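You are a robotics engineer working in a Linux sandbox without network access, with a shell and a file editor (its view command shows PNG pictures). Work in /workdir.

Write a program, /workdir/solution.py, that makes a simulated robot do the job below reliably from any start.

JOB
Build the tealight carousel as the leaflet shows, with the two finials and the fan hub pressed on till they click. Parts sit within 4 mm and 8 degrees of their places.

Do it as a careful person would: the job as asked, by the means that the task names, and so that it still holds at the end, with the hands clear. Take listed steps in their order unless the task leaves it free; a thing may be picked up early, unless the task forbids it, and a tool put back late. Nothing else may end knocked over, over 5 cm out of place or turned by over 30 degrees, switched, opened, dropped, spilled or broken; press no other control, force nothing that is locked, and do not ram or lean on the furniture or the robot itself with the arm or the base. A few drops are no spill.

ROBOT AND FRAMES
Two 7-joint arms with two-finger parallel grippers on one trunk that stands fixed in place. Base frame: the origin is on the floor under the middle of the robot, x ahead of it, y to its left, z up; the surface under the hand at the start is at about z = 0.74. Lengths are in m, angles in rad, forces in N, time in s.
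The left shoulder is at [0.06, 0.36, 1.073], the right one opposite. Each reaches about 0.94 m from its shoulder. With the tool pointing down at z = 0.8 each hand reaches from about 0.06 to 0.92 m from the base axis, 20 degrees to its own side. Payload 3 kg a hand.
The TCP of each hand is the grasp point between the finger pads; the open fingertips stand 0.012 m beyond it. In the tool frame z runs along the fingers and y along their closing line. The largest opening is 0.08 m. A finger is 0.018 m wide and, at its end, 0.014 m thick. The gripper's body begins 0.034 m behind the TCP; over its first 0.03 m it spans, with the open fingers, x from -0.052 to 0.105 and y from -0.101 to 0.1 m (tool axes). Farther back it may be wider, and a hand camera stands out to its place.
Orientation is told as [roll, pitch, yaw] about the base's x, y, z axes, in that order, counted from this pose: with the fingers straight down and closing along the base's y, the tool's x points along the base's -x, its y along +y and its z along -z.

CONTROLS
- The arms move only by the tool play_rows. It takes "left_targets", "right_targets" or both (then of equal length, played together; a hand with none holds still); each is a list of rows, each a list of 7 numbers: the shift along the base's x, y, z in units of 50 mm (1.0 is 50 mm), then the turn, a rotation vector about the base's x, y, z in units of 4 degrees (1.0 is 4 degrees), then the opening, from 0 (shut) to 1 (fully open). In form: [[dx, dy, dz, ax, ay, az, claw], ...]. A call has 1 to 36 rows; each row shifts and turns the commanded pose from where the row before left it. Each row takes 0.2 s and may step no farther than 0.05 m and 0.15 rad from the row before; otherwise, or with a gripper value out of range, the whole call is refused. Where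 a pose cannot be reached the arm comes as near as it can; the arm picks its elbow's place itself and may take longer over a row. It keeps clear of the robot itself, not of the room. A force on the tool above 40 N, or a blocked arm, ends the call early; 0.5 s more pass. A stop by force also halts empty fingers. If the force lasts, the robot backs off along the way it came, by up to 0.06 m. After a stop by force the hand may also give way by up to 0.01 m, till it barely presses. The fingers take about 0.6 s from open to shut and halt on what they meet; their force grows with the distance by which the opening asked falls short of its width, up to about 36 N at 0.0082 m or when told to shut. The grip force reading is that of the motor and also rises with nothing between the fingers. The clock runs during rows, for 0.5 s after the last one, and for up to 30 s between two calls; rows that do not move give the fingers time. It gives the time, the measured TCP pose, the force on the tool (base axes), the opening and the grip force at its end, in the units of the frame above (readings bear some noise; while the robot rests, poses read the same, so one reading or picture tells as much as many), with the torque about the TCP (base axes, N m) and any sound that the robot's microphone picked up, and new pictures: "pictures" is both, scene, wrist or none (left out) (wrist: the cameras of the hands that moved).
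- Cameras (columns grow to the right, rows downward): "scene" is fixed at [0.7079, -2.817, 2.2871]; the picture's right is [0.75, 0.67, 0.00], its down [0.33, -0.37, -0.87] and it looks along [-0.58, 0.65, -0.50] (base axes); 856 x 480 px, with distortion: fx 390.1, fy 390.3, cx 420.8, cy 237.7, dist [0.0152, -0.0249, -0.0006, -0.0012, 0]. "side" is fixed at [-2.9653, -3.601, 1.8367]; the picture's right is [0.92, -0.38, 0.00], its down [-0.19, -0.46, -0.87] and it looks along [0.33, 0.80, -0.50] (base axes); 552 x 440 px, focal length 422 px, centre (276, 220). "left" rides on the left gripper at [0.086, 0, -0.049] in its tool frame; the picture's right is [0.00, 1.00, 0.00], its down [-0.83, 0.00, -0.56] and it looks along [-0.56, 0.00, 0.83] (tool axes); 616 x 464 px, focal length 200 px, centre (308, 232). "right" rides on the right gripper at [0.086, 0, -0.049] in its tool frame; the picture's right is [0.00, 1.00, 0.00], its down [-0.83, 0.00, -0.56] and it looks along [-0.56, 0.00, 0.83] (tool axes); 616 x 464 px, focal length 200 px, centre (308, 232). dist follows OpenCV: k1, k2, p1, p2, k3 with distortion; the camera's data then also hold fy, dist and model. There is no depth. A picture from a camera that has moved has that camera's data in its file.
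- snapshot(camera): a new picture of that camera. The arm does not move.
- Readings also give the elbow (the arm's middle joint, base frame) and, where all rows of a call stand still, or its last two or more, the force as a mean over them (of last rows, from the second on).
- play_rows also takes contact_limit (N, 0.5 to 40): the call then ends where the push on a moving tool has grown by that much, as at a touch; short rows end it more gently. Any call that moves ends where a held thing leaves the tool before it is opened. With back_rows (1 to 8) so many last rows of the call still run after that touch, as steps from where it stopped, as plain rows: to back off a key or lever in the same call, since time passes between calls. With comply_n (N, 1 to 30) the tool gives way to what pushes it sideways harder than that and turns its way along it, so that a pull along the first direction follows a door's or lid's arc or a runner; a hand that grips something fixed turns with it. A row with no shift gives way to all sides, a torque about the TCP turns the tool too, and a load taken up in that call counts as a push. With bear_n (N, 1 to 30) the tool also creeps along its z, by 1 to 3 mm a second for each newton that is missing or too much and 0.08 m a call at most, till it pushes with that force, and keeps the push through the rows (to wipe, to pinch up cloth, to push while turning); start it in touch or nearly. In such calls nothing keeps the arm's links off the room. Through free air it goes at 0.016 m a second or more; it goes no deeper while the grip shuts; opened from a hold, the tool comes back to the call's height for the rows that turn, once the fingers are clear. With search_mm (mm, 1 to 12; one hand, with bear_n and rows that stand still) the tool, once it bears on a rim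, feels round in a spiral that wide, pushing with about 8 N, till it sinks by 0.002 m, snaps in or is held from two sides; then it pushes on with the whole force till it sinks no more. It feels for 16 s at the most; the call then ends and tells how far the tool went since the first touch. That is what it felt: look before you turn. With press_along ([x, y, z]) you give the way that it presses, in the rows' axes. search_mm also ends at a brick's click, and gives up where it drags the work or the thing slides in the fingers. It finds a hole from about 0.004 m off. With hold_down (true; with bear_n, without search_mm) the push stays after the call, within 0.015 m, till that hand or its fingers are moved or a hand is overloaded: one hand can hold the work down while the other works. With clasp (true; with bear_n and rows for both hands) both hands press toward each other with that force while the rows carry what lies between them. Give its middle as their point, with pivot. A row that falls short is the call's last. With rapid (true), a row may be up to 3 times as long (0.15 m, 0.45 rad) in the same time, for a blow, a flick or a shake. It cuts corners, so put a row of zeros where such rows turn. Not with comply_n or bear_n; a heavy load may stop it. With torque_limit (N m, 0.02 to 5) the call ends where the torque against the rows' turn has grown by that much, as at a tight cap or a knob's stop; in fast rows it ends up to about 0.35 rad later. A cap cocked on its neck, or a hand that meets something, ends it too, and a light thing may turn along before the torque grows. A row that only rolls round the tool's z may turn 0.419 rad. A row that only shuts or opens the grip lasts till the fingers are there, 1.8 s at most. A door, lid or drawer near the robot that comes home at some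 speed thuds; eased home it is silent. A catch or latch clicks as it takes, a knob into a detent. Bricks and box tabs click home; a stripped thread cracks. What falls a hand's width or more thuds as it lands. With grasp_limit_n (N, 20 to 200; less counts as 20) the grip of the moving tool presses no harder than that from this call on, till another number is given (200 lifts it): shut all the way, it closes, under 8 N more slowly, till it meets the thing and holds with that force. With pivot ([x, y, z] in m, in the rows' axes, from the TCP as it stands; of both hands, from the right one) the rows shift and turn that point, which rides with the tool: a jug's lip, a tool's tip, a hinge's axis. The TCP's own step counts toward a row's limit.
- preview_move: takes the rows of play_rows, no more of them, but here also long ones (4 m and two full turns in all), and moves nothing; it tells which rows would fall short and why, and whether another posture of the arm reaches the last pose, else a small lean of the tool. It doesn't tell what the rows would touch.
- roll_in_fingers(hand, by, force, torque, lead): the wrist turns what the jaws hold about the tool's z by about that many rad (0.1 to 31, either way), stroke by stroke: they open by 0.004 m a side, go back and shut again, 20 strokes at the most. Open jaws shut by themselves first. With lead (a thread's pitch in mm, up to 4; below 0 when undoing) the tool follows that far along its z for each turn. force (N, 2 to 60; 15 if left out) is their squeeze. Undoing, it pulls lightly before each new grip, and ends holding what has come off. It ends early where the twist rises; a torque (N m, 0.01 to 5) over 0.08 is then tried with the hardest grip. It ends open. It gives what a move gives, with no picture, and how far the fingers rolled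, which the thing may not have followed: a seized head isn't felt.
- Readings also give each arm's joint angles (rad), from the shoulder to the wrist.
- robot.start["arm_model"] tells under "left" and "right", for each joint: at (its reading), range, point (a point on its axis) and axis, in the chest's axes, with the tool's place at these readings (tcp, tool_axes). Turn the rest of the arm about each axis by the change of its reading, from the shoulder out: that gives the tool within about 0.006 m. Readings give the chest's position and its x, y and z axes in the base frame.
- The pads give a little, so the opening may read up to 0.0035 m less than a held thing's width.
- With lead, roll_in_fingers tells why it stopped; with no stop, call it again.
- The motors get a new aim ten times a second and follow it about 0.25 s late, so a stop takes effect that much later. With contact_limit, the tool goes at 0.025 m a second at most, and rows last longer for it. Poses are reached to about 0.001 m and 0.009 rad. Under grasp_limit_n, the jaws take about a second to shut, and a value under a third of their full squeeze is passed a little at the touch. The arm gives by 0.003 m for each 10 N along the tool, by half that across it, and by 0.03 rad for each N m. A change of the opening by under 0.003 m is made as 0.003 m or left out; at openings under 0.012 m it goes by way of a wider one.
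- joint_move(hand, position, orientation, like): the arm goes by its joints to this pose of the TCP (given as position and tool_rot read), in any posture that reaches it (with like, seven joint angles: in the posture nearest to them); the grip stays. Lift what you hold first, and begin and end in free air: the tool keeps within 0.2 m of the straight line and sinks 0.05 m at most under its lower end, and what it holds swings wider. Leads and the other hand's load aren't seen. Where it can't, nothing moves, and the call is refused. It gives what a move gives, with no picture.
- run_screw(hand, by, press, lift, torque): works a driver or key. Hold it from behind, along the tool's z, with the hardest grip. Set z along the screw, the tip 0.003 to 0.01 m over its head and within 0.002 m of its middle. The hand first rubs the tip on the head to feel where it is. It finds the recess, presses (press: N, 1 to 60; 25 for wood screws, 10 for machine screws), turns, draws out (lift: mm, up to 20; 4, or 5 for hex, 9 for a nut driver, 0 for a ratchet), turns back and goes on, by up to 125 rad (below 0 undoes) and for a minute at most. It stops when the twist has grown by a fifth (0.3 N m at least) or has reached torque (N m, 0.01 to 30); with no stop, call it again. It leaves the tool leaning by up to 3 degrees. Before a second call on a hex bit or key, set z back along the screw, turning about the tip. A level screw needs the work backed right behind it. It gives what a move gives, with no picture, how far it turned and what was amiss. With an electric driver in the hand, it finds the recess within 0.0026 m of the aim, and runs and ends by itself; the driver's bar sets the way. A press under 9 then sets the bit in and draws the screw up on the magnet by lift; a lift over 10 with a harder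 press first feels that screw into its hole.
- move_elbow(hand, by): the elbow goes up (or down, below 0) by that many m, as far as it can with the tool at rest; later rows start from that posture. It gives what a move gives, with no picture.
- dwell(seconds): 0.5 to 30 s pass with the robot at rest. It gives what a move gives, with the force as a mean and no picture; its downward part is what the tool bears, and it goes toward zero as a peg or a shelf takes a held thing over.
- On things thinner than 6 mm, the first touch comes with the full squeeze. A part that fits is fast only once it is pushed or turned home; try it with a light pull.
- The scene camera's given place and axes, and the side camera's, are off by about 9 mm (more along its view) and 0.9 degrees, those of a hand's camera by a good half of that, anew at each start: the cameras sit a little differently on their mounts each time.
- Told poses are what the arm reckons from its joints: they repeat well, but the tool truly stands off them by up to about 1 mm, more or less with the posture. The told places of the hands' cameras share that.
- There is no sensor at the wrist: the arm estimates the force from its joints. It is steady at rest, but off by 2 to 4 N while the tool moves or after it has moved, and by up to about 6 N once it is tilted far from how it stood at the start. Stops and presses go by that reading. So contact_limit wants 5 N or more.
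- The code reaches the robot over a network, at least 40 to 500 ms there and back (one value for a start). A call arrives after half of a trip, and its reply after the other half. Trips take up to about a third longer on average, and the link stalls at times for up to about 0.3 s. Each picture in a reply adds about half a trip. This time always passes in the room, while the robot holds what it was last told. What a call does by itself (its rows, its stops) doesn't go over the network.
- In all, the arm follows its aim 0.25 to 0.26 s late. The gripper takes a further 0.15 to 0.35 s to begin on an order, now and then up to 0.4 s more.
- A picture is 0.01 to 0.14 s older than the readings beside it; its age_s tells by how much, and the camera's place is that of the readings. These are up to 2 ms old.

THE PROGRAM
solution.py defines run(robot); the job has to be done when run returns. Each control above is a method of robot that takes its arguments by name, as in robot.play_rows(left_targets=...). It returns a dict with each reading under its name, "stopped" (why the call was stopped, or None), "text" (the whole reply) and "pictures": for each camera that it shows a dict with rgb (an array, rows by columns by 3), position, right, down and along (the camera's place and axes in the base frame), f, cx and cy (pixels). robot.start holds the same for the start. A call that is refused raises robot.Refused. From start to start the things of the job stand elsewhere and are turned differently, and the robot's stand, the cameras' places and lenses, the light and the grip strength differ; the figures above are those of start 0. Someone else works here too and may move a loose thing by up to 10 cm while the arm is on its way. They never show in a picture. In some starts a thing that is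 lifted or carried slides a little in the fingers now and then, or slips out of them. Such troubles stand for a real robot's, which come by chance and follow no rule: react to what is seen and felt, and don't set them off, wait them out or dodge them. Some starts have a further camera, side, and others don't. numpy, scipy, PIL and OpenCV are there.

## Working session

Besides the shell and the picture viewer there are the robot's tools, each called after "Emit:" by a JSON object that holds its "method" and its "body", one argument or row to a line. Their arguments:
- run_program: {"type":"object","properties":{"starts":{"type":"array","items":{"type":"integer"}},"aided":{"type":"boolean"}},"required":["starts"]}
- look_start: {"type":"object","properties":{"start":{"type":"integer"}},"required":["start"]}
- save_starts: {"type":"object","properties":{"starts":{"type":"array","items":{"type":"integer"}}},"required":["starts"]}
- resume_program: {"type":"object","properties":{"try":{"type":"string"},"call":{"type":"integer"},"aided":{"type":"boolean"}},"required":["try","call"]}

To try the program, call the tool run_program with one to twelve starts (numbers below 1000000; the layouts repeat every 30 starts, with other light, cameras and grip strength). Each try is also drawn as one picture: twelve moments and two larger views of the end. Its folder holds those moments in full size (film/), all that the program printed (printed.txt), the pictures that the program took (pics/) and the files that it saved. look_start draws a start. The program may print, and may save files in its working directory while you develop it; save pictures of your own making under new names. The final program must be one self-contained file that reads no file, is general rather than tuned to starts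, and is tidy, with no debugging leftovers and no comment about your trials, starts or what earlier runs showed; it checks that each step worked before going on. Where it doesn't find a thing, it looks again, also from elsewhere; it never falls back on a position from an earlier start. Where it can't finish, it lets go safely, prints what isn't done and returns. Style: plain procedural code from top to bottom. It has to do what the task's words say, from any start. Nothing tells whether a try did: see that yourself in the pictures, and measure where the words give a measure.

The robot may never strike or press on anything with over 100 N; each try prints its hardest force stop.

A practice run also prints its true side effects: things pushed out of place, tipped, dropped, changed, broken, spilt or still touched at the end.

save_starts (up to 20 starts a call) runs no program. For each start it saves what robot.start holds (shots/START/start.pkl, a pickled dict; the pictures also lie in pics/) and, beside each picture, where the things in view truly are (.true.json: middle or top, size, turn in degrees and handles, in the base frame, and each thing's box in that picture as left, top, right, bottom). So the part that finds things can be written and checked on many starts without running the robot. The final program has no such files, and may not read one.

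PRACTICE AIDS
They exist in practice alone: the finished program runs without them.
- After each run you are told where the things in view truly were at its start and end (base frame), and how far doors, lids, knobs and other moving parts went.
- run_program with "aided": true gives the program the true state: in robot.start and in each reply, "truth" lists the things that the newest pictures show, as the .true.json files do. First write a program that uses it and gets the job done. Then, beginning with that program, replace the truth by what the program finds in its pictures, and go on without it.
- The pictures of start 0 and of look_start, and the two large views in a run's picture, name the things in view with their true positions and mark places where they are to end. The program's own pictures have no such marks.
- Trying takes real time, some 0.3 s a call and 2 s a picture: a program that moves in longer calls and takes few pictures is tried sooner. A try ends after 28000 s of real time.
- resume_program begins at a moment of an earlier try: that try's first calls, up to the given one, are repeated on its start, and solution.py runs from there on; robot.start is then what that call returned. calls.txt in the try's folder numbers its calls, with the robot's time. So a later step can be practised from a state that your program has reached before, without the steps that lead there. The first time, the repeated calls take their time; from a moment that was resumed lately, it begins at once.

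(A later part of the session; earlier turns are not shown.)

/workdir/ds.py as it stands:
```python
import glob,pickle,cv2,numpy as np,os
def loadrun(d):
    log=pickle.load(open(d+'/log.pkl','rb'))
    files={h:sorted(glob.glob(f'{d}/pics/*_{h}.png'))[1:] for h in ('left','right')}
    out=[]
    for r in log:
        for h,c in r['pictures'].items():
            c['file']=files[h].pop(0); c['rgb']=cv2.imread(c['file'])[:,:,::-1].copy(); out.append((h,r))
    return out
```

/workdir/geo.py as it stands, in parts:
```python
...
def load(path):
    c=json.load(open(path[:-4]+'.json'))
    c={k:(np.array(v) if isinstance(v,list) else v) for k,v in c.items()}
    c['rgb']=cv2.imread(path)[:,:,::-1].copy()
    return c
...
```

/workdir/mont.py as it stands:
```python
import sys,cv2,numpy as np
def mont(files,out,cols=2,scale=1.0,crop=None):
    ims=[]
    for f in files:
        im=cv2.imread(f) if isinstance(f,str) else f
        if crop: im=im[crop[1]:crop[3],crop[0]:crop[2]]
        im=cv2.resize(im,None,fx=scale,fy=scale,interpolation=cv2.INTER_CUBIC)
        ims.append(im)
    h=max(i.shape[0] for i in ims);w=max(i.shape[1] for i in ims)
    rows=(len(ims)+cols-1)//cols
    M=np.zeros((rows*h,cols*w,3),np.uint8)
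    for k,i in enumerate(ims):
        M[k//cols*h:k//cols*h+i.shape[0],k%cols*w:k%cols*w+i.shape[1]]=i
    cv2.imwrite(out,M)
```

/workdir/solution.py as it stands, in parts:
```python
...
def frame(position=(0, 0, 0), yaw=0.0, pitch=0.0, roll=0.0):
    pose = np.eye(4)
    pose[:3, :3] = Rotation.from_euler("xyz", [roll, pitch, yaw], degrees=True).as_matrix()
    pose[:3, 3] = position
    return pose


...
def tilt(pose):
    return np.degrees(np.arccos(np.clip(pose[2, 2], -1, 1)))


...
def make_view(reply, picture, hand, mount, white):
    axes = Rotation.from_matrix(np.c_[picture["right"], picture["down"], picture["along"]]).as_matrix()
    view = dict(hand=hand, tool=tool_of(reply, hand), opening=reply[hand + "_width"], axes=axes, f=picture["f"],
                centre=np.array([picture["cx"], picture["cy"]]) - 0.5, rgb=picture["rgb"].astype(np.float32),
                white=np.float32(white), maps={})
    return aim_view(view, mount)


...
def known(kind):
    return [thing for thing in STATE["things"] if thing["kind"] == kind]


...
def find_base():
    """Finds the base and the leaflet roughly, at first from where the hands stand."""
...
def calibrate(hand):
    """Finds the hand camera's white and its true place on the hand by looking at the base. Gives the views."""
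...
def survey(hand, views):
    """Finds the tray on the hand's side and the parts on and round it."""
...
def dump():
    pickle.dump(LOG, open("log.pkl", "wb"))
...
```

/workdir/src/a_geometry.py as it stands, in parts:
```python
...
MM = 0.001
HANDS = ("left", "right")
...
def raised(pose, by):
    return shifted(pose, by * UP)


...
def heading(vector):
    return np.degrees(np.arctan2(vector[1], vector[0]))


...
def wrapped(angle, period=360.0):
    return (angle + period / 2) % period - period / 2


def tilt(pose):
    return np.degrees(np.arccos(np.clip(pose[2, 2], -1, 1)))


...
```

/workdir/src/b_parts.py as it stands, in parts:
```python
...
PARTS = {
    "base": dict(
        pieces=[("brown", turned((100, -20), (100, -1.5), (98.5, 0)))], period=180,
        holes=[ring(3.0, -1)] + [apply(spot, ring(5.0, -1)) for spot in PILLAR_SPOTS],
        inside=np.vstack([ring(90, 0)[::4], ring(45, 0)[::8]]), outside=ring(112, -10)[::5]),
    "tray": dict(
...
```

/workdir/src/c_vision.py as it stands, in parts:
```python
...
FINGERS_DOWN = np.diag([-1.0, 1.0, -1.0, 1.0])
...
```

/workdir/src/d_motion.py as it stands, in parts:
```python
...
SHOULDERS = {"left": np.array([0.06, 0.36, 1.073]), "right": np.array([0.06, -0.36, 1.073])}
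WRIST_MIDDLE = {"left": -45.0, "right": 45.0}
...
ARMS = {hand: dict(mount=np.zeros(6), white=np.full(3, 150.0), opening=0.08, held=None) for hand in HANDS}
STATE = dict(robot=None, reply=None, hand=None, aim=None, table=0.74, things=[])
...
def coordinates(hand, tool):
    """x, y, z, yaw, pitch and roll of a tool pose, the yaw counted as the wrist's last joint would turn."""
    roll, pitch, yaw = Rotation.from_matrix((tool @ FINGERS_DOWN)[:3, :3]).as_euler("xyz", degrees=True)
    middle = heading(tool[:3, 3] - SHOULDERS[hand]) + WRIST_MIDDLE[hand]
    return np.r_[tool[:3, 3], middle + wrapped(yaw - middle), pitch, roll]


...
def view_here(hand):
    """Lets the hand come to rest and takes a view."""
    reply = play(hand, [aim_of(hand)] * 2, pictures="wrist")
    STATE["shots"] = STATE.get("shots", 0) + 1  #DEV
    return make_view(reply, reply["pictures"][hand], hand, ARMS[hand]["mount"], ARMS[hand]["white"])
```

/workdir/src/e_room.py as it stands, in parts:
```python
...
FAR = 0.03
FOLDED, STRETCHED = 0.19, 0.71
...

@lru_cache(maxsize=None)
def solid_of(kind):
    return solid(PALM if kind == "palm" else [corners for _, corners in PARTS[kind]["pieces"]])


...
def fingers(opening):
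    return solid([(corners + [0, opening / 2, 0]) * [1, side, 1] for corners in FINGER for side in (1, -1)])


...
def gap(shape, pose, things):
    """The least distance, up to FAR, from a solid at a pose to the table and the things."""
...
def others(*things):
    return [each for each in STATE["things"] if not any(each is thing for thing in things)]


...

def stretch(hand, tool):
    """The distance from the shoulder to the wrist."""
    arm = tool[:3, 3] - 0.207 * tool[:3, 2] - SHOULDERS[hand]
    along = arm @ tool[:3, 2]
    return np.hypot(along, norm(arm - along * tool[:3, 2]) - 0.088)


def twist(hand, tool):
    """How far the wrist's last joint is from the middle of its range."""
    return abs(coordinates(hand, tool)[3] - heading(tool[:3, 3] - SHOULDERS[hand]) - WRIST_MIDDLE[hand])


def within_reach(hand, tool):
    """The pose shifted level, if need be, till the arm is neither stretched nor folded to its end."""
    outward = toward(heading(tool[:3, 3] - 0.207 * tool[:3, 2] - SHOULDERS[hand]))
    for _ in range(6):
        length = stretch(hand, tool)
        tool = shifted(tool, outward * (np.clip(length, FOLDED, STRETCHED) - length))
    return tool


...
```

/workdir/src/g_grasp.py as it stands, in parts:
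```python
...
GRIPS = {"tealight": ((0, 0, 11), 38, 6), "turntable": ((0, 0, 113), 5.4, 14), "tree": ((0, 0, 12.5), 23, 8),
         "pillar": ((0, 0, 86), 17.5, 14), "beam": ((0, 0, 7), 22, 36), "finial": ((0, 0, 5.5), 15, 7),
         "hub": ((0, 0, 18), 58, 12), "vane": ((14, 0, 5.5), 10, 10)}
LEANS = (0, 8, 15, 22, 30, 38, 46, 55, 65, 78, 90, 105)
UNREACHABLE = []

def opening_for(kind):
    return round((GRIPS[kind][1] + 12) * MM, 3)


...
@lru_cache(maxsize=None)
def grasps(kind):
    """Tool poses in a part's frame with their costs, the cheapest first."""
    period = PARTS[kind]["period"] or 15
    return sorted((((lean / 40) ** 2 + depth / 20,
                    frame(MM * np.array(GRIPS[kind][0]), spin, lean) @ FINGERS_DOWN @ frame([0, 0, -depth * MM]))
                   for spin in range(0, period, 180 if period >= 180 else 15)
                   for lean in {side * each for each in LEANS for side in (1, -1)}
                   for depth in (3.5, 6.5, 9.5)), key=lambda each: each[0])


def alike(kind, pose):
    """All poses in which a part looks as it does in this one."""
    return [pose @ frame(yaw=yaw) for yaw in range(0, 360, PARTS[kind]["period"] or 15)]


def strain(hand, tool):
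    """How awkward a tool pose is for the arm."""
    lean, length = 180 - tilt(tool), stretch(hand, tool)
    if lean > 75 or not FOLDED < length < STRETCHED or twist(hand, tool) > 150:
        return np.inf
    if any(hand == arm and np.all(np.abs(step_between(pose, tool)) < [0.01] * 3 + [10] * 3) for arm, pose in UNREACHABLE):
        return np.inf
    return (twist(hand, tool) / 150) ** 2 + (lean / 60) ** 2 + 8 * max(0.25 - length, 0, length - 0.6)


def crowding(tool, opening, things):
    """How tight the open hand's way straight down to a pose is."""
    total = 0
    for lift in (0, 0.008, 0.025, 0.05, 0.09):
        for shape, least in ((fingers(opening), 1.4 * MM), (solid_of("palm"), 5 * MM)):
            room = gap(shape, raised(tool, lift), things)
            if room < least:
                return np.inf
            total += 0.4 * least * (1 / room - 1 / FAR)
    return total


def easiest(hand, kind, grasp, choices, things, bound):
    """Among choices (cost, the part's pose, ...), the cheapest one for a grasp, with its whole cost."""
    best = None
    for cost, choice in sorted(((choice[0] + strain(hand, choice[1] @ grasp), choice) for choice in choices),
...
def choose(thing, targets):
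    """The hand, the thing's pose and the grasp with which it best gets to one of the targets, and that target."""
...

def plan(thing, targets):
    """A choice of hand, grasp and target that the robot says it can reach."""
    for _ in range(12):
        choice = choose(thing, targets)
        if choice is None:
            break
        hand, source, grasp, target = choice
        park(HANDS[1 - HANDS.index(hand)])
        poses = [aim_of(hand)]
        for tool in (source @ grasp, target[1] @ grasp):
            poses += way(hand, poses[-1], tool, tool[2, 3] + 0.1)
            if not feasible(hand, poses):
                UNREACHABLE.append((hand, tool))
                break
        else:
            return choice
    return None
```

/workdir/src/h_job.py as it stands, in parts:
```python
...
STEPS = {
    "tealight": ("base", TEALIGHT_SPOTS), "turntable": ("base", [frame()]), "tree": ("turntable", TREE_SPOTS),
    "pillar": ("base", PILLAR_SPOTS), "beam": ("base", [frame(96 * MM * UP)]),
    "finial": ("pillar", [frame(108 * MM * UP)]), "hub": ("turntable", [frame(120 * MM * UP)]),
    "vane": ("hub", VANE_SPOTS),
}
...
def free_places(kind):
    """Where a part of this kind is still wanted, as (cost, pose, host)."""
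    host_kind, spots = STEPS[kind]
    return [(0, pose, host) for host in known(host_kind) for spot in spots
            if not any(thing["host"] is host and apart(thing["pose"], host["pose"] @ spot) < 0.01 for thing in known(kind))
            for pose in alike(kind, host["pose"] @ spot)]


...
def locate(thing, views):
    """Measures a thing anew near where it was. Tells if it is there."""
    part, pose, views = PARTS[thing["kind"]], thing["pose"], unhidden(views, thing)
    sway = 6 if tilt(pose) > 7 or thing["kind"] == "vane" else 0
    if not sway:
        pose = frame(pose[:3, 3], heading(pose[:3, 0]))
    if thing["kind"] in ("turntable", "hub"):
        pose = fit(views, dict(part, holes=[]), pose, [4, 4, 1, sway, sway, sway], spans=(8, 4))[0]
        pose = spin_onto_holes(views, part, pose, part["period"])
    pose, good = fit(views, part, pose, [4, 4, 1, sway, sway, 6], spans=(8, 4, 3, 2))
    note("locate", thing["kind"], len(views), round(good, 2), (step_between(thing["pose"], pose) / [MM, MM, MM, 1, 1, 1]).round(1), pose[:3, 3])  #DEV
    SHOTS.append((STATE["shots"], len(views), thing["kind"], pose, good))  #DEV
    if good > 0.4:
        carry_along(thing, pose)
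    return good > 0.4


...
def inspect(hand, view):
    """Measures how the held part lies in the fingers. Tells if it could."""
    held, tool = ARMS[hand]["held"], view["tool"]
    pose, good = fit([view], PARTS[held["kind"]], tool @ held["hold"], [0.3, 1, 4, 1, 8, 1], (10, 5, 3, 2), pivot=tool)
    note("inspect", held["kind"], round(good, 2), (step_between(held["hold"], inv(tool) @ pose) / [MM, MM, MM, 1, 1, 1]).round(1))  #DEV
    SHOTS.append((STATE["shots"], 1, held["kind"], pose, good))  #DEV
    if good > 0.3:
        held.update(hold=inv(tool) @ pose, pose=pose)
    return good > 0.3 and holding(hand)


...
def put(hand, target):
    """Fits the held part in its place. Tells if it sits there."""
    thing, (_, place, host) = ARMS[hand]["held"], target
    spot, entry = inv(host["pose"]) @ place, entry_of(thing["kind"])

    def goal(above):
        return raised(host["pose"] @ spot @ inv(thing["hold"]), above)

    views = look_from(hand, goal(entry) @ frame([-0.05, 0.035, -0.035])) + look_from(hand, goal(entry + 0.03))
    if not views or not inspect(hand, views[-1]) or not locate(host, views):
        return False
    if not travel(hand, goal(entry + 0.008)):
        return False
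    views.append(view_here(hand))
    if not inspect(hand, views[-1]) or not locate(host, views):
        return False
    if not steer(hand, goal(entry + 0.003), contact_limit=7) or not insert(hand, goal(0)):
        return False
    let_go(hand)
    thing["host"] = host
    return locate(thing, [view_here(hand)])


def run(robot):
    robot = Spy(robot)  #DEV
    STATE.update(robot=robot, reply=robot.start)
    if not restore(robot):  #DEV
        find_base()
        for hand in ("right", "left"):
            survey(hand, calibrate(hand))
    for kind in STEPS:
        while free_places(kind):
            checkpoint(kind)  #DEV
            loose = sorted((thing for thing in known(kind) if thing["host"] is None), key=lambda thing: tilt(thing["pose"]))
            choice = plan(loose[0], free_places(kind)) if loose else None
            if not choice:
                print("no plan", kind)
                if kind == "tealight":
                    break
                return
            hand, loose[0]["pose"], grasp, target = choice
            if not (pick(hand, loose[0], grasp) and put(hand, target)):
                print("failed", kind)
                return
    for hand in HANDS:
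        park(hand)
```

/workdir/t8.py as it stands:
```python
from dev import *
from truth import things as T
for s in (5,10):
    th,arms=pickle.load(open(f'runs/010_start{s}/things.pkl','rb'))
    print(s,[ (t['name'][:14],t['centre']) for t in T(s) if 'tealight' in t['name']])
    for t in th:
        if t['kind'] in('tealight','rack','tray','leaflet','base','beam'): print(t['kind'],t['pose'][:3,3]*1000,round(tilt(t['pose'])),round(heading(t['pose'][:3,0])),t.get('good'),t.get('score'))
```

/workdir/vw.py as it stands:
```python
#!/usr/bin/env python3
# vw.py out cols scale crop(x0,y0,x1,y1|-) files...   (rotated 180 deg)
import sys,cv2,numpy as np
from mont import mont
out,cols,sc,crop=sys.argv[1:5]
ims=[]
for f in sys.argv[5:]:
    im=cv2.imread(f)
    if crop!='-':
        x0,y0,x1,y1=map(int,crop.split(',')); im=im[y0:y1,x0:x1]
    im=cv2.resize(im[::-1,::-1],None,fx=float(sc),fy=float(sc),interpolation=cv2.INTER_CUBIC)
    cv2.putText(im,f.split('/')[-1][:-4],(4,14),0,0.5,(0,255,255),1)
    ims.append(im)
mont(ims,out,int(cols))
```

```bash
cd /workdir; cat > x/common.py <<'E'


import pickle, base64, copy, time, traceback
LOG, SHOTS, CHECKS, VIEWS = [], [], {}, []
NOTES = open("notes.txt", "w")
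OFFSET = [0]
T0 = time.time()
def note(*a):
    print(*[np.round(x, 4).tolist() if isinstance(x, np.ndarray) else x for x in a], file=NOTES, flush=True)
def say(*a):
    note("SAY", *a); print(*a)
class Spy:
    def __init__(self, robot):
        self.robot = robot; self.start = robot.start; self.Refused = robot.Refused
    def __getattr__(self, name):
        def call(**k):
            try:
                r = getattr(self.robot, name)(**k)
            except self.Refused as e:
                note("  refused", name, e); raise
            if name in ("play_rows", "joint_move"):
                h = "left" if "left_targets" in k or k.get("hand") == "left" else "right"
                extra = {a: b for a, b in r.items() if not a.startswith(("left_", "right_", "chest")) and "allow a turn" not in a and a not in ("time", "stopped", "text", "pictures", "truth")}
                note("  #%d" % (len(LOG) + 1 + OFFSET[0]), name[0], h[0], len(k.get(h + "_targets", [])), {a: b for a, b in k.items() if "targets" not in a and a != "pictures"} or "",
                     "t=%.1f" % r["time"], r[h + "_position"], np.degrees(r[h + "_tool_rot"]).round(1), "F", np.array(r[h + "_ft_force"]).round(1), "w", r[h + "_width"], r[h + "_grip_force"], r["stopped"] or "", extra or "", "PIC%d" % len(VIEWS) if r.get("pictures") else "")
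            elif "fall short" in r.get("text", ""):
                note("  preview", r["text"][:300].replace("\n", " "))
            LOG.append({**r, "pictures": {c: {a: b for a, b in p.items() if a != "rgb"} for c, p in r.get("pictures", {}).items()}})
            return r
        return call
def keep(view):
    view["index"] = len(VIEWS)
    VIEWS.append(len(LOG) - 1)
    return view
def record(tag, thing, views, pose, good):
    things = copy.deepcopy((STATE["things"], ARMS))
    SHOTS.append(dict(tag=tag, call=len(LOG) + OFFSET[0], thing=[k for k, t in enumerate(STATE["things"]) if t is thing], kind=thing["kind"], views=[v["index"] for v in views], pose=pose, good=good, state=things))
def checkpoint(tag):
    n = len(LOG) + OFFSET[0]
    note("CHECKPOINT", n, tag, "real %.0f" % (time.time() - T0))
    CHECKS[n] = pickle.dumps((ARMS, {k: v for k, v in STATE.items() if k not in ("robot", "views", "reply")}))
def restore(robot):
    if not RESUME:
        return False
    arms, state = pickle.loads(base64.b64decode(RESUME[1]))
    OFFSET[0] = RESUME[0]
    ARMS.update(arms); STATE.update(state)
    return True
plain_run = run
def run(robot):
    try:
        plain_run(robot)
    except Exception:
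        note(traceback.format_exc()); print(traceback.format_exc()[-600:])
    finally:
        pickle.dump(LOG, open("log.pkl", "wb"))
        pickle.dump(dict(shots=SHOTS, checks=CHECKS, things=STATE["things"], arms=ARMS), open("state.pkl", "wb"))
E
cat > build.py <<'E'
#!/usr/bin/env python3
# build.py final | dev [extra files] | resume RUN CALL [extra files]
import sys,glob,pickle,base64
text=''.join(open(f).read() for f in sorted(glob.glob('/workdir/src/[a-y]_*.py')))
mode=sys.argv[1]; extra=sys.argv[2:]
if mode=='final':
    text=''.join(l for l in text.splitlines(True) if '#DEV' not in l)
else:
    resume=None
    if mode=='resume':
        run,call=extra[:2]; extra=extra[2:]
        resume=(int(call),base64.b64encode(pickle.load(open(f'/workdir/runs/{run}/state.pkl','rb'))['checks'][int(call)]).decode())
    text+=''.join(open(f).read() for f in extra)+open('/workdir/x/common.py').read()+f'RESUME = {resume!r}\n'
open('/workdir/solution.py','w').write(text.rstrip()+'\n')
E
python3 - <<'E'
p='/workdir/src/d_motion.py'; s=open(p).read()
s=s.replace('''    STATE["shots"] = STATE.get("shots", 0) + 1  #DEV
''','''    return keep(make_view(reply, reply["pictures"][hand], hand, ARMS[hand]["mount"], ARMS[hand]["white"]))  #DEV
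''')
open(p,'w').write(s)
p='/workdir/src/h_job.py'; s=open(p).read()
s=s.replace('''    SHOTS.append((STATE["shots"], len(views), thing["kind"], pose, good))  #DEV''','''    record("locate", thing, views, pose, good)  #DEV''')
s=s.replace('''    SHOTS.append((STATE["shots"], 1, held["kind"], pose, good))  #DEV''','''    record("inspect", held, [view], pose, good)  #DEV''')
s=s.replace('''    if not restore(robot):  #DEV
        find_base()
        for hand in ("right", "left"):
            survey(hand, calibrate(hand))
''','''    if not restore(robot):  #DEV
        find_base()
        for hand in ("right", "left"):
            survey(hand, calibrate(hand))
''')
open(p,'w').write(s)
E
cat >> dev.py <<'E'
def note(*a):
    if VERBOSE: print(*[np.round(x,4).tolist() if isinstance(x,np.ndarray) else x for x in a])
VERBOSE=True
def record(*a): pass
E
cat > t9.py <<'E'
from dev import *
import dev
s=sys.argv[1]
th,arms=pickle.load(open(f'runs/010_start{s}/things.pkl','rb'))
STATE.update(things=th,hand='left',table=th[0]['pose'][2,3]-.02)
b=known('base')[0]; b['pose']=b['pose']@frame(yaw=180)
for kind in STEPS:
    while free_places(kind):
        loose = sorted((t for t in known(kind) if t["host"] is None), key=lambda t: tilt(t["pose"]))
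        if not loose: break
        t0=time.time()
        c=choose(loose[0],free_places(kind))
        print('   time %.1f'%(time.time()-t0), c and np.round(c[2][:3,3]*1000,1))
        if not c: break
        STATE['hand']=c[0]
        loose[0].update(pose=c[3][1],host=c[3][2])
E
python3 t9.py 1
```

```text
choose tealight 1.9721543737012848 ('left', array([  0.82,   0.44,   0.76, -14.24,   0.46,  -0.73]), array([  0.64,   0.2 ,   0.77, -59.05,   0.  ,   0.  ]))
   time 2.3 [ 0.   0.  20.5]
choose tealight 0.9951054644566149 ('left', array([  0.49,   0.35,   0.78, -30.39,  -0.77,  -0.45]), array([  0.64,   0.1 ,   0.77, -74.05,   0.  ,   0.  ]))
   time 4.9 [ 0.   0.  20.5]
choose tealight 1.3036926129262365 ('left', array([  0.67,   0.32,   0.78, -50.09,  -0.54,  -0.79]), array([  0.75,   0.2 ,   0.77, -14.05,   0.  ,   0.  ]))
   time 5.1 [ 0.   0.  20.5]
choose tealight inf None
   time 0.0 None
choose turntable 1.602523884933591 ('right', array([ 0.72, -0.17,  0.87, 45.  , -8.  , -0.  ]), array([ 0.69,  0.15,  0.88, 75.95, -8.  ,  0.  ]))
   time 5.8 [ -0.3  -0.3 116.5]
choose tree 3.1660737233864924 ('right', array([ 0.55, -0.27,  0.77, 60.  , 15.  , -0.  ]), array([  0.66,   0.15,   0.8 , 150.95,  15.  ,   0.  ]))
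   time 9.3 [ 2.5  0.  21.7]
choose tree 3.270725439533194 ('left', array([   0.6 ,   -0.15,    0.78, -165.  ,   15.  ,    0.  ]), array([  0.71,   0.12,   0.8 , -89.05,  15.  ,  -0.  ]))
   time 13.5 [ 2.5  0.  21.7]
choose tree 3.1801549981660524 ('left', array([   0.6 ,   -0.1 ,    0.78, -150.  ,   15.  ,    0.  ]), array([ 0.71,  0.18,  0.8 , 30.95, 15.  ,  0.  ]))
   time 13.1 [ 2.5  0.  21.7]
choose pillar 1.359996870976623 ('left', array([  0.75,  -0.01,   0.85, -45.  , -15.  ,   0.  ]), array([  0.69,   0.23,   0.85, -44.05, -15.  ,   0.  ]))
   time 5.7 [-0.9  0.  89.4]
choose pillar 1.6036774092879693 ('right', array([  0.75,  -0.06,   0.85,  45.  , -22.  ,  -0.  ]), array([  0.69,   0.07,   0.85,  45.95, -22.  ,   0.  ]))
   time 7.7 [-1.3  0.  89.2]
choose beam 1.0319281204979949 ('left', array([0.64, 0.38, 0.78, 0.16, 0.  , 0.  ]), array([  0.69,   0.15,   0.87, -89.05,   0.  ,   0.  ]))
   time 0.7 [ 0.   0.  10.5]
choose finial 1.0302521764687853 ('left', array([   0.53,   -0.1 ,    0.77, -105.  ,    0.  ,    0.  ]), array([  0.69,   0.23,   0.88, -59.05,   0.  ,   0.  ]))
   time 2.6 [ 0.  0. 15.]
choose finial 1.1328067858104645 ('left', array([  0.53,  -0.04,   0.77, -90.  ,   0.  ,   0.  ]), array([  0.7 ,   0.07,   0.88, -89.05,   0.  ,   0.  ]))
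   time 2.3 [ 0.  0. 15.]
choose hub 0.6462088338965238 ('left', array([  0.66,  -0.03,   0.78, -75.  ,   0.  ,   0.  ]), array([  0.69,   0.15,   0.9 , -44.05,   0.  ,   0.  ]))
   time 2.1 [ 0.   0.  21.5]
choose vane 1.2354260433665516 ('left', array([  0.52,   0.45,   0.79, -89.71, -10.06,   0.68]), array([  0.69,   0.19,   0.92, -89.05,  -8.  ,  -0.  ]))
   time 0.3 [15.3 -0.  14.9]
choose vane 1.4121628889042401 ('left', array([  0.61,   0.45,   0.79, -89.89, -10.98,   0.41]), array([  0.66,   0.17,   0.92, -29.05,  -8.  ,   0.  ]))
   time 0.4 [15.3 -0.  14.9]
choose vane 1.7677345164127773 ('left', array([  0.71,   0.45,   0.79, -89.92,  -3.14,   0.6 ]), array([   0.72,    0.17,    0.92, -149.05,    0.  ,    0.  ]))
   time 0.5 [14.  0. 15.]
choose vane 1.7554295971989695 ('left', array([  0.66,   0.45,   0.79, -89.94, -11.2 ,  -0.18]), array([ 0.66,  0.13,  0.92, 30.95, -8.  ,  0.  ]))
   time 0.4 [15.3 -0.  14.9]
choose vane 1.9457863962949755 ('left', array([ 0.57,  0.45,  0.79, 89.95, 10.77, -2.03]), array([  0.69,   0.12,   0.92, -89.05,   8.  ,   0.  ]))
   time 0.4 [15.3  0.  14.9]
choose vane 2.2659904955705232 ('left', array([ 0.76,  0.45,  0.79, 89.73,  3.41, -0.9 ]), array([  0.72,   0.14,   0.92, -29.05,   0.  ,   0.  ]))
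   time 0.3 [14.  0. 15.]
```

```bash
cd /workdir; python3 - <<'E'
p='/workdir/src/a_geometry.py'; s=open(p).read()
s=s.replace('np.arctan2(vector[1], vector[0])','np.arctan2(vector[..., 1], vector[..., 0])').replace('np.clip(pose[2, 2], -1, 1)','np.clip(pose[..., 2, 2], -1, 1)')
open(p,'w').write(s)
p='/workdir/src/e_room.py'; s=open(p).read()
a=s.index('def stretch'); b=s.index('def within_reach')
s=s[:a]+'''def stretch(hand, tool):
    """The distance from the shoulder to the wrist."""
    axis = tool[..., :3, 2]
    arm = tool[..., :3, 3] - 0.207 * axis - SHOULDERS[hand]
    return np.hypot((arm * axis).sum(axis=-1), norm(np.cross(arm, axis), axis=-1) - 0.088)


def twist(hand, tool):
    """How far the wrist's last joint is from the middle of its range."""
    return abs(wrapped(heading(-tool[..., 0]) - heading(tool[..., :3, 3] - SHOULDERS[hand]) - WRIST_MIDDLE[hand]))


'''+s[b:]
open(p,'w').write(s)
p='/workdir/src/g_grasp.py'; s=open(p).read()
a=s.index('@lru_cache'); b=s.index('def plan(')
s=s[:a]+'''def grasps(kind):
    """Tool poses in a part's frame, each with its cost."""
    period = PARTS[kind]["period"] or 15
    return [(abs(lean) / 25 + depth / 20,
             frame(MM * np.array(GRIPS[kind][0]), spin, lean) @ FINGERS_DOWN @ frame([0, 0, -depth * MM]))
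            for spin in range(0, period, 180 if period >= 180 else 15) for lean in LEANS for depth in (3.5, 6.5, 9.5)]


def alike(kind, pose):
    """All poses in which a part looks as it does in this one."""
    return [pose @ frame(yaw=yaw) for yaw in range(0, 360, PARTS[kind]["period"] or 15)]


def strains(hand, tools):
    """How awkward each of these tool poses is for the arm."""
    lean, length, turn = 180 - tilt(tools), stretch(hand, tools), twist(hand, tools)
    barred = (lean > 75) | (length < FOLDED) | (length > STRETCHED) | (turn > 150)
    for pose in UNREACHABLE[hand]:
        barred |= (norm(tools[:, :, 3] - pose[:, 3], axis=1) < 0.01) & (norm(tools - pose, axis=(1, 2)) < 0.3)
    cost = (turn / 180) ** 2 + (lean / 60) ** 2 + 8 * np.abs(length - np.clip(length, 0.25, 0.57))
    return np.where(barred, np.inf, cost)


def crowding(tool, opening, things):
    """How tight the open hand's way straight down to a pose is."""
    total = 0
    for lift in (0, 0.008, 0.025, 0.05, 0.09):
        for shape, least in ((fingers(opening), 1.4 * MM), (solid_of("palm"), 5 * MM)):
            room = gap(shape, raised(tool, lift), things)
            if room < least:
                return np.inf
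            total += 0.4 * least * (1 / room - 1 / FAR)
    return total


def easiest(tools, costs, opening, things):
    """Which of the tool poses is the cheapest when its crowding is added, and what it costs."""
    best, bound = None, np.inf
    for index in np.argsort(costs):
        if costs[index] + 0.5 >= bound:
            break
        cost = costs[index] + crowding(tools[index], opening, things)
        if cost < bound:
            best, bound = index, cost
    return best, bound


def choose(thing, targets):
    """The hand, the thing's pose and the grasp with which it best gets to one of the targets, and that target."""
    kind, options = thing["kind"], []
    sources, places = np.array(alike(kind, thing["pose"])), np.array([target["pose"] for target in targets])
    extra = np.array([target["cost"] for target in targets])
    for cost, grasp in grasps(kind):
        for hand in HANDS:
            taking = strains(hand, sources @ grasp) + cost + (0.1 if hand != STATE["hand"] else 0)
            giving = strains(hand, places @ grasp) + extra
            options.append((taking.min() + giving.min(), hand, grasp, taking, giving))
    best, bound = None, np.inf
    for least, hand, grasp, taking, giving in sorted(options, key=lambda option: option[0]):
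        if least + 1.0 >= bound:
            break
        source, first = easiest(sources @ grasp, taking, opening_for(kind), STATE["things"])
        if first + giving.min() < bound:
            target, second = easiest(places @ grasp, giving, opening_for(kind), others(thing))
            if first + second < bound:
                best, bound = (hand, sources[source], grasp, targets[target]), first + second
    note("choose", kind, round(bound, 2), *(best and (best[0], coordinates(best[0], best[1] @ best[2]), coordinates(best[0], best[3]["pose"] @ best[2])) or ()))  #DEV
    return best


'''+s[b:]
s=s.replace('UNREACHABLE = []','UNREACHABLE = {hand: [] for hand in HANDS}').replace('UNREACHABLE.append((hand, tool))','UNREACHABLE[hand].append(tool)').replace('target[1] @ grasp','target["pose"] @ grasp')
s=s.replace('LEANS = (0, 8, 15, 22, 30, 38, 46, 55, 65, 78, 90, 105)','LEANS = [0] + [side * lean for lean in (8, 15, 22, 30, 38, 46, 55, 65, 78, 90, 105) for side in (1, -1)]')
open(p,'w').write(s)
p='/workdir/src/h_job.py'; s=open(p).read()
s=s.replace('return [(0, pose, host) for host','return [dict(cost=0, pose=pose, host=host) for host').replace(', as (cost, pose, host)."""','."""')
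s=s.replace('thing, (_, place, host) = ARMS[hand]["held"], target','thing, host = ARMS[hand]["held"], target["host"]').replace('inv(host["pose"]) @ place','inv(host["pose"]) @ target["pose"]')
open(p,'w').write(s)
E
sed -i "s/pose=c\[3\]\[1\],host=c\[3\]\[2\]/pose=c[3]['pose'],host=c[3]['host']/" t9.py; python3 t9.py 1 | cut -c1-170; sed -i 's/for s in (5,10)/for s in (0,1)/' t8.py; python3 t8.py;  python3 vw.py v/a.png 3 0.8 - $(ls runs/010_start1/pics/*_left.png | tail -6)
```

```text
choose tealight 2.2 left [0.8203, 0.4366, 0.7604, -14.2393, 0.4636, -0.7328] [0.6359, 0.1994, 0.7738, -59.0514, 0.0, 0.0]
   time 0.9 [ 0.   0.  20.5]
choose tealight 1.0 left [0.4944, 0.3524, 0.7787, -45.3878, -0.8627, -0.2308] [0.6375, 0.103, 0.7738, -74.0514, 0.0, 0.0]
   time 0.2 [ 0.   0.  20.5]
choose tealight 1.63 left [0.6724, 0.322, 0.7783, -50.0875, -0.5442, -0.7868] [0.7507, 0.2013, 0.7738, -44.0514, 0.0, 0.0]
   time 0.3 [ 0.   0.  20.5]
choose tealight inf
   time 0.0 None
choose turntable 2.04 right [0.7192, -0.165, 0.8746, 30.0, -8.0, 0.0] [0.6939, 0.1517, 0.8758, 60.9486, -8.0, 0.0]
   time 0.2 [ -0.4  -0.2 116.5]
choose tree 3.81 right [0.5541, -0.2654, 0.7689, 60.0, 15.0, -0.0] [0.661, 0.1528, 0.7955, 150.9486, 15.0, 0.0]
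   time 6.7 [ 2.5  0.  21.7]
choose tree 4.05 left [0.6005, -0.1533, 0.7792, -180.0, 15.0, 0.0] [0.7101, 0.1231, 0.7955, -89.0514, 15.0, -0.0]
   time 7.1 [ 2.5  0.  21.7]
choose tree 3.92 left [0.6006, -0.101, 0.7791, -165.0, 15.0, 0.0] [0.7113, 0.1805, 0.7955, 30.9486, 15.0, 0.0]
   time 4.1 [ 2.5  0.  21.7]
choose pillar 1.75 left [0.7494, -0.007, 0.8473, -75.0, 0.0, 0.0] [0.6928, 0.2321, 0.8488, -59.0514, 0.0, 0.0]
   time 0.1 [ 0.   0.  89.5]
choose pillar 2.38 left [0.7493, -0.0625, 0.8471, -60.0, -8.0, -0.0] [0.6951, 0.0725, 0.8488, -44.0514, -8.0, -0.0]
   time 0.1 [-0.5  0.  89.5]
choose beam 0.87 left [0.6376, 0.3826, 0.7762, 0.1609, 0.0, 0.0] [0.6941, 0.1521, 0.8658, -89.0514, 0.0, 0.0]
   time 0.1 [ 0.   0.  10.5]
choose finial 1.08 left [0.5328, -0.0953, 0.7729, -90.0, 0.0, 0.0] [0.6928, 0.2321, 0.8823, -59.0514, 0.0, 0.0]
   time 0.1 [ 0.  0. 15.]
choose finial 1.38 left [0.5328, -0.0356, 0.7726, -90.0, 0.0, 0.0] [0.6954, 0.0722, 0.8823, -74.0514, 0.0, 0.0]
   time 0.1 [ 0.  0. 15.]
choose hub 1.15 left [0.6581, -0.0269, 0.7794, -150.0, 0.0, 0.0] [0.6941, 0.1521, 0.9008, -59.0514, 0.0, 0.0]
   time 0.2 [ 0.   0.  21.5]
choose vane 1.21 left [0.5168, 0.4483, 0.7884, -89.6142, -2.057, 0.6694] [0.6635, 0.1691, 0.9198, -29.0514, 0.0, 0.0]
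   time 0.1 [14.  0. 15.]
choose vane 1.37 left [0.613, 0.4484, 0.7878, -89.8319, -2.9797, 0.399] [0.6935, 0.1871, 0.9198, -89.0514, 0.0, 0.0]
   time 0.1 [14.  0. 15.]
choose vane 1.65 left [0.7092, 0.449, 0.7878, -89.9234, -3.1407, 0.598] [0.6641, 0.1341, 0.9198, 30.9486, 0.0, 0.0]
   time 0.1 [14.  0. 15.]
choose vane 1.83 left [0.6612, 0.4488, 0.7878, -89.966, -3.1956, -0.1752] [0.7241, 0.1701, 0.9198, -149.0514, 0.0, 0.0]
   time 0.1 [14.  0. 15.]
choose vane 1.92 left [0.5653, 0.4486, 0.7887, 90.2361, 2.7799, -1.9993] [0.6947, 0.1172, 0.9198, -89.0514, 0.0, 0.0]
   time 0.1 [14.  0. 15.]
choose vane 2.51 left [0.757, 0.4492, 0.7882, 89.729, 3.4089, -0.9012] [0.7247, 0.1352, 0.9198, -29.0514, 0.0, 0.0]
   time 0.1 [14.  0. 15.]
0 [('cream tealight', [0.521, 0.137, 0.766]), ('cream tealight', [0.583, 0.136, 0.766])]
base [631.2  -40.43 758.57] 0 96 None None
leaflet [830.72 -45.15 738.57] 0 -1 None None
tray [ 638.62 -304.87  757.75] 0 0 0.5365848663248912 None
beam [644.1  204.35 764.86] 0 1 0.8479917082212755 0.7416354438549472
tealight [836.62 207.86 738.5 ] 1 2 0.841126828569862 0.8976971000579033
tealight [582.43 135.99 757.44] 1 5 0.8607797902704014 0.8175065284595449
tealight [680.4  144.   757.23] 1 0 0.8282705879298334 0.8251212632918655
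tealight [518.67 141.54 781.66] 84 -132 0.5005461459799473 0.74982652111059
rack [643.01 246.54 756.57] 0 1 0.6369817614996874 None
1 [('cream tealight', [0.495, 0.353, 0.766]), ('cream tealight', [0.607, 0.275, 0.759])]
base [694.1  152.15 759.3 ] 0 91 None None
leaflet [820.6  151.29 739.3 ] 0 2 None None
tray [ 638.07 -105.18  756.82] 0 0 0.5431661682366802 None
beam [637.62 382.58 765.69] 0 0 0.8748085913854393 0.7147774817570105
tealight [820.11 436.34 739.91] 1 1 0.7685981986263503 0.9414815469749807
tealight [672.3  321.68 757.83] 1 -5 0.8175974453913837 0.8190822294908265
tealight [494.55 352.08 758.23] 1 15 0.7793062846450245 0.768745691144079
tealight [985.9  348.14 741.84] 34 -34 0.5091265037825162 0.5892026835180759
rack [637.51 425.29 757.3 ] 0 0 0.6447528314081683 None
```

View /workdir/v/a.png

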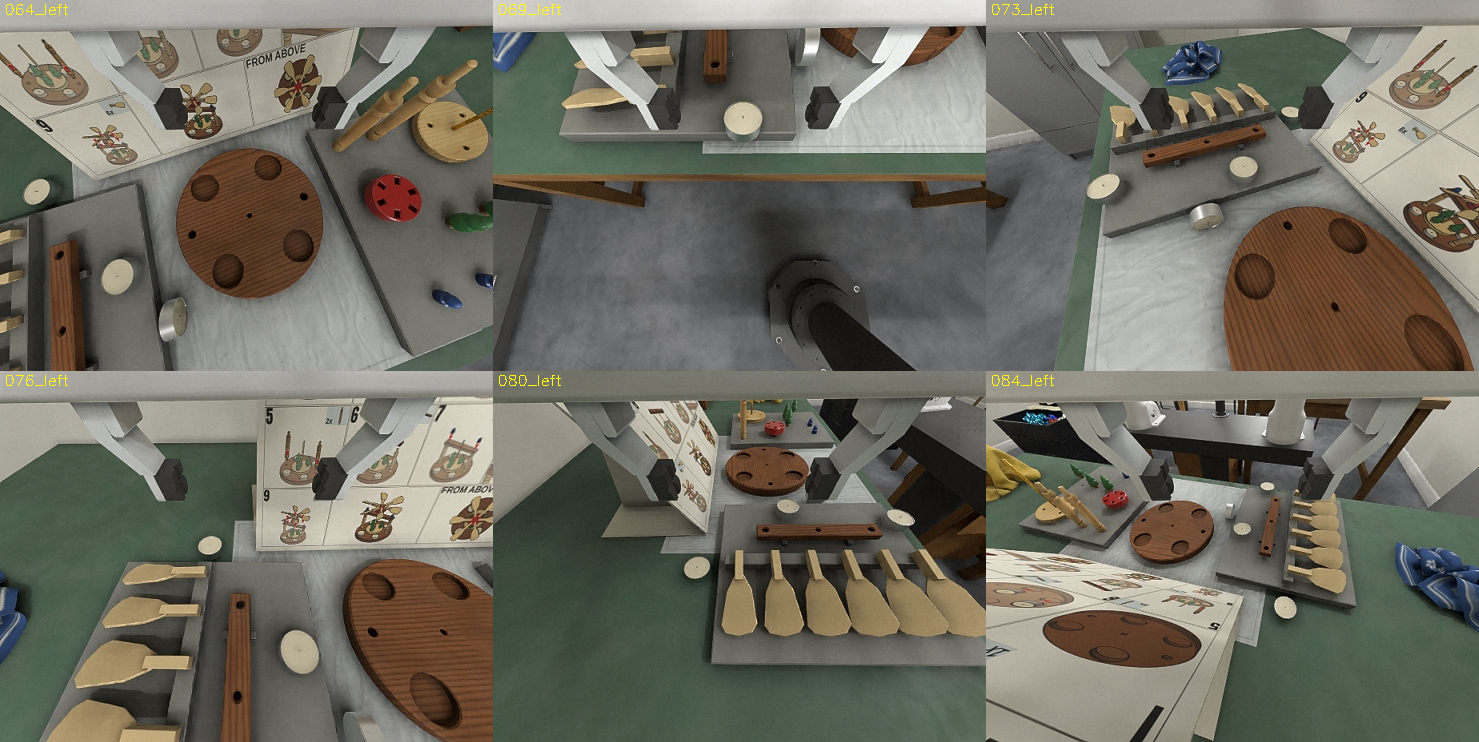

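```bash
cd /workdir; ./build.py dev; python3 -c "import ast;ast.parse(open('solution.py').read())"
```

```text
(no output)
```

Emit:
{"method": "run_program", "body": {
  "starts": [1,10]
}}

```text
start 1: the program ran to its end; ended at 718 s after 391 calls; force stops 0; side effects: carousel beam is still touched; picture: runs/011_start1/film.png
truly, at the start (base frame, m): carousel base middle [0.694, 0.152, 0.75], turned -89.0 degrees; carousel turntable middle [0.72, -0.165, 0.817], turned -90.0 degrees; green wooden tree middle [0.603, -0.1, 0.778], turned -90.0 degrees; green wooden tree middle [0.603, -0.153, 0.778], turned -90.0 degrees; green wooden tree middle [0.553, -0.267, 0.768], turned -49.0 degrees; turned pillar middle [0.75, -0.007, 0.808], turned -90.0 degrees; turned pillar middle [0.75, -0.063, 0.808], turned -90.0 degrees; cross beam middle [0.638, 0.383, 0.772], turned 0.0 degrees; fan vane middle [0.518, 0.479, 0.775], turned 90.0 degrees; fan vane middle [0.566, 0.479, 0.775], turned 90.0 degrees; fan vane middle [0.614, 0.479, 0.775], turned 90.0 degrees; fan vane middle [0.662, 0.479, 0.775], turned 90.0 degrees; fan vane middle [0.71, 0.479, 0.775], turned 90.0 degrees; fan vane middle [0.758, 0.479, 0.775], turned 90.0 degrees; cream tealight middle [0.495, 0.353, 0.766], turned -175.0 degrees; cream tealight middle [0.607, 0.275, 0.759], turned 0.0 degrees
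truly, at the end (base frame, m): carousel base middle [0.694, 0.152, 0.75], turned -89.0 degrees; carousel turntable middle [0.696, 0.151, 0.819], turned -74.0 degrees; green wooden tree middle [0.703, 0.181, 0.794], turned 124.0 degrees; green wooden tree middle [0.717, 0.13, 0.793], turned 18.0 degrees; green wooden tree middle [0.666, 0.143, 0.795], turned 60.0 degrees; turned pillar middle [0.695, 0.232, 0.81], turned -61.0 degrees; turned pillar middle [0.696, 0.072, 0.81], turned -65.0 degrees; cross beam middle [0.698, 0.15, 0.881], turned -95.0 degrees; fan vane middle [0.518, 0.479, 0.775], turned 90.0 degrees; fan vane middle [0.566, 0.479, 0.775], turned 90.0 degrees; fan vane middle [0.614, 0.479, 0.775], turned 90.0 degrees; fan vane middle [0.662, 0.479, 0.775], turned 90.0 degrees; fan vane middle [0.71, 0.479, 0.775], turned 90.0 degrees; fan vane middle [0.758, 0.479, 0.775], turned 90.0 degrees; cream tealight middle [0.751, 0.2, 0.761], turned -170.0 degrees; cream tealight middle [0.607, 0.275, 0.759], turned 0.0 degrees
no plan tealight
failed beam

start 10: the program ran to its end; ended at 721 s after 386 calls; force stops 0; side effects: carousel beam is still touched; picture: runs/011_start10/film.png
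truly, at the start (base frame, m): carousel base middle [0.428, 0.109, 0.75], turned -81.0 degrees; carousel turntable middle [0.52, -0.215, 0.817], turned -90.0 degrees; green wooden tree middle [0.339, -0.319, 0.768], turned 128.0 degrees; green wooden tree middle [0.403, -0.203, 0.778], turned -90.0 degrees; green wooden tree middle [0.403, -0.256, 0.778], turned -90.0 degrees; turned pillar middle [0.55, -0.057, 0.808], turned -90.0 degrees; turned pillar middle [0.55, -0.113, 0.808], turned -90.0 degrees; cross beam middle [0.437, 0.335, 0.772], turned 0.0 degrees; fan vane middle [0.316, 0.43, 0.775], turned 90.0 degrees; fan vane middle [0.364, 0.43, 0.775], turned 90.0 degrees; fan vane middle [0.412, 0.431, 0.775], turned 90.0 degrees; fan vane middle [0.46, 0.431, 0.775], turned 90.0 degrees; fan vane middle [0.508, 0.431, 0.775], turned 90.0 degrees; fan vane middle [0.556, 0.431, 0.775], turned 90.0 degrees; cream tealight middle [0.269, 0.342, 0.759], turned 93.0 degrees; cream tealight middle [0.402, 0.274, 0.766], turned -90.0 degrees
truly, at the end (base frame, m): carousel base middle [0.427, 0.109, 0.75], turned -81.0 degrees; carousel turntable middle [0.429, 0.108, 0.819], turned -66.0 degrees; green wooden tree middle [0.4, 0.095, 0.794], turned 22.0 degrees; turned pillar middle [0.414, 0.186, 0.81], turned -74.0 degrees; turned pillar middle [0.441, 0.029, 0.81], turned -69.0 degrees; cross beam middle [0.43, 0.107, 0.872], turned -78.0 degrees; cream tealight middle [0.363, 0.146, 0.761], turned -115.0 degrees; cream tealight middle [0.491, 0.07, 0.761], turned -107.0 degrees; cream tealight middle [0.477, 0.165, 0.761], turned 39.0 degrees; blue pillar finial middle [0.333, -0.085, 0.769], turned -90.0 degrees; blue pillar finial middle [0.333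, -0.145, 0.769], turned -90.0 degrees; red fan hub middle [0.458, -0.077, 0.771], turned -90.0 degrees; carousel leaflet middle [0.716, 0.063, 0.873], turned -90.0 degrees; turntable board middle [0.438, -0.155, 0.752], turned -90.0 degrees; yellow baby t-shirt middle [0.436, -0.557, 0.772], its own corners (two of the hem, then the upper outer ends) [[0.4, -0.502, 0.742], [0.415, -0.541, 0.742], [0.387, -0.636, 0.744], [0.529, -0.52, 0.741]], the middle of its top edge [0.482, -0.636, 0.749], 25% lying open; vane board middle [0.437, 0.377, 0.757], turned -90.0 degrees
no plan tealight
failed beam
```

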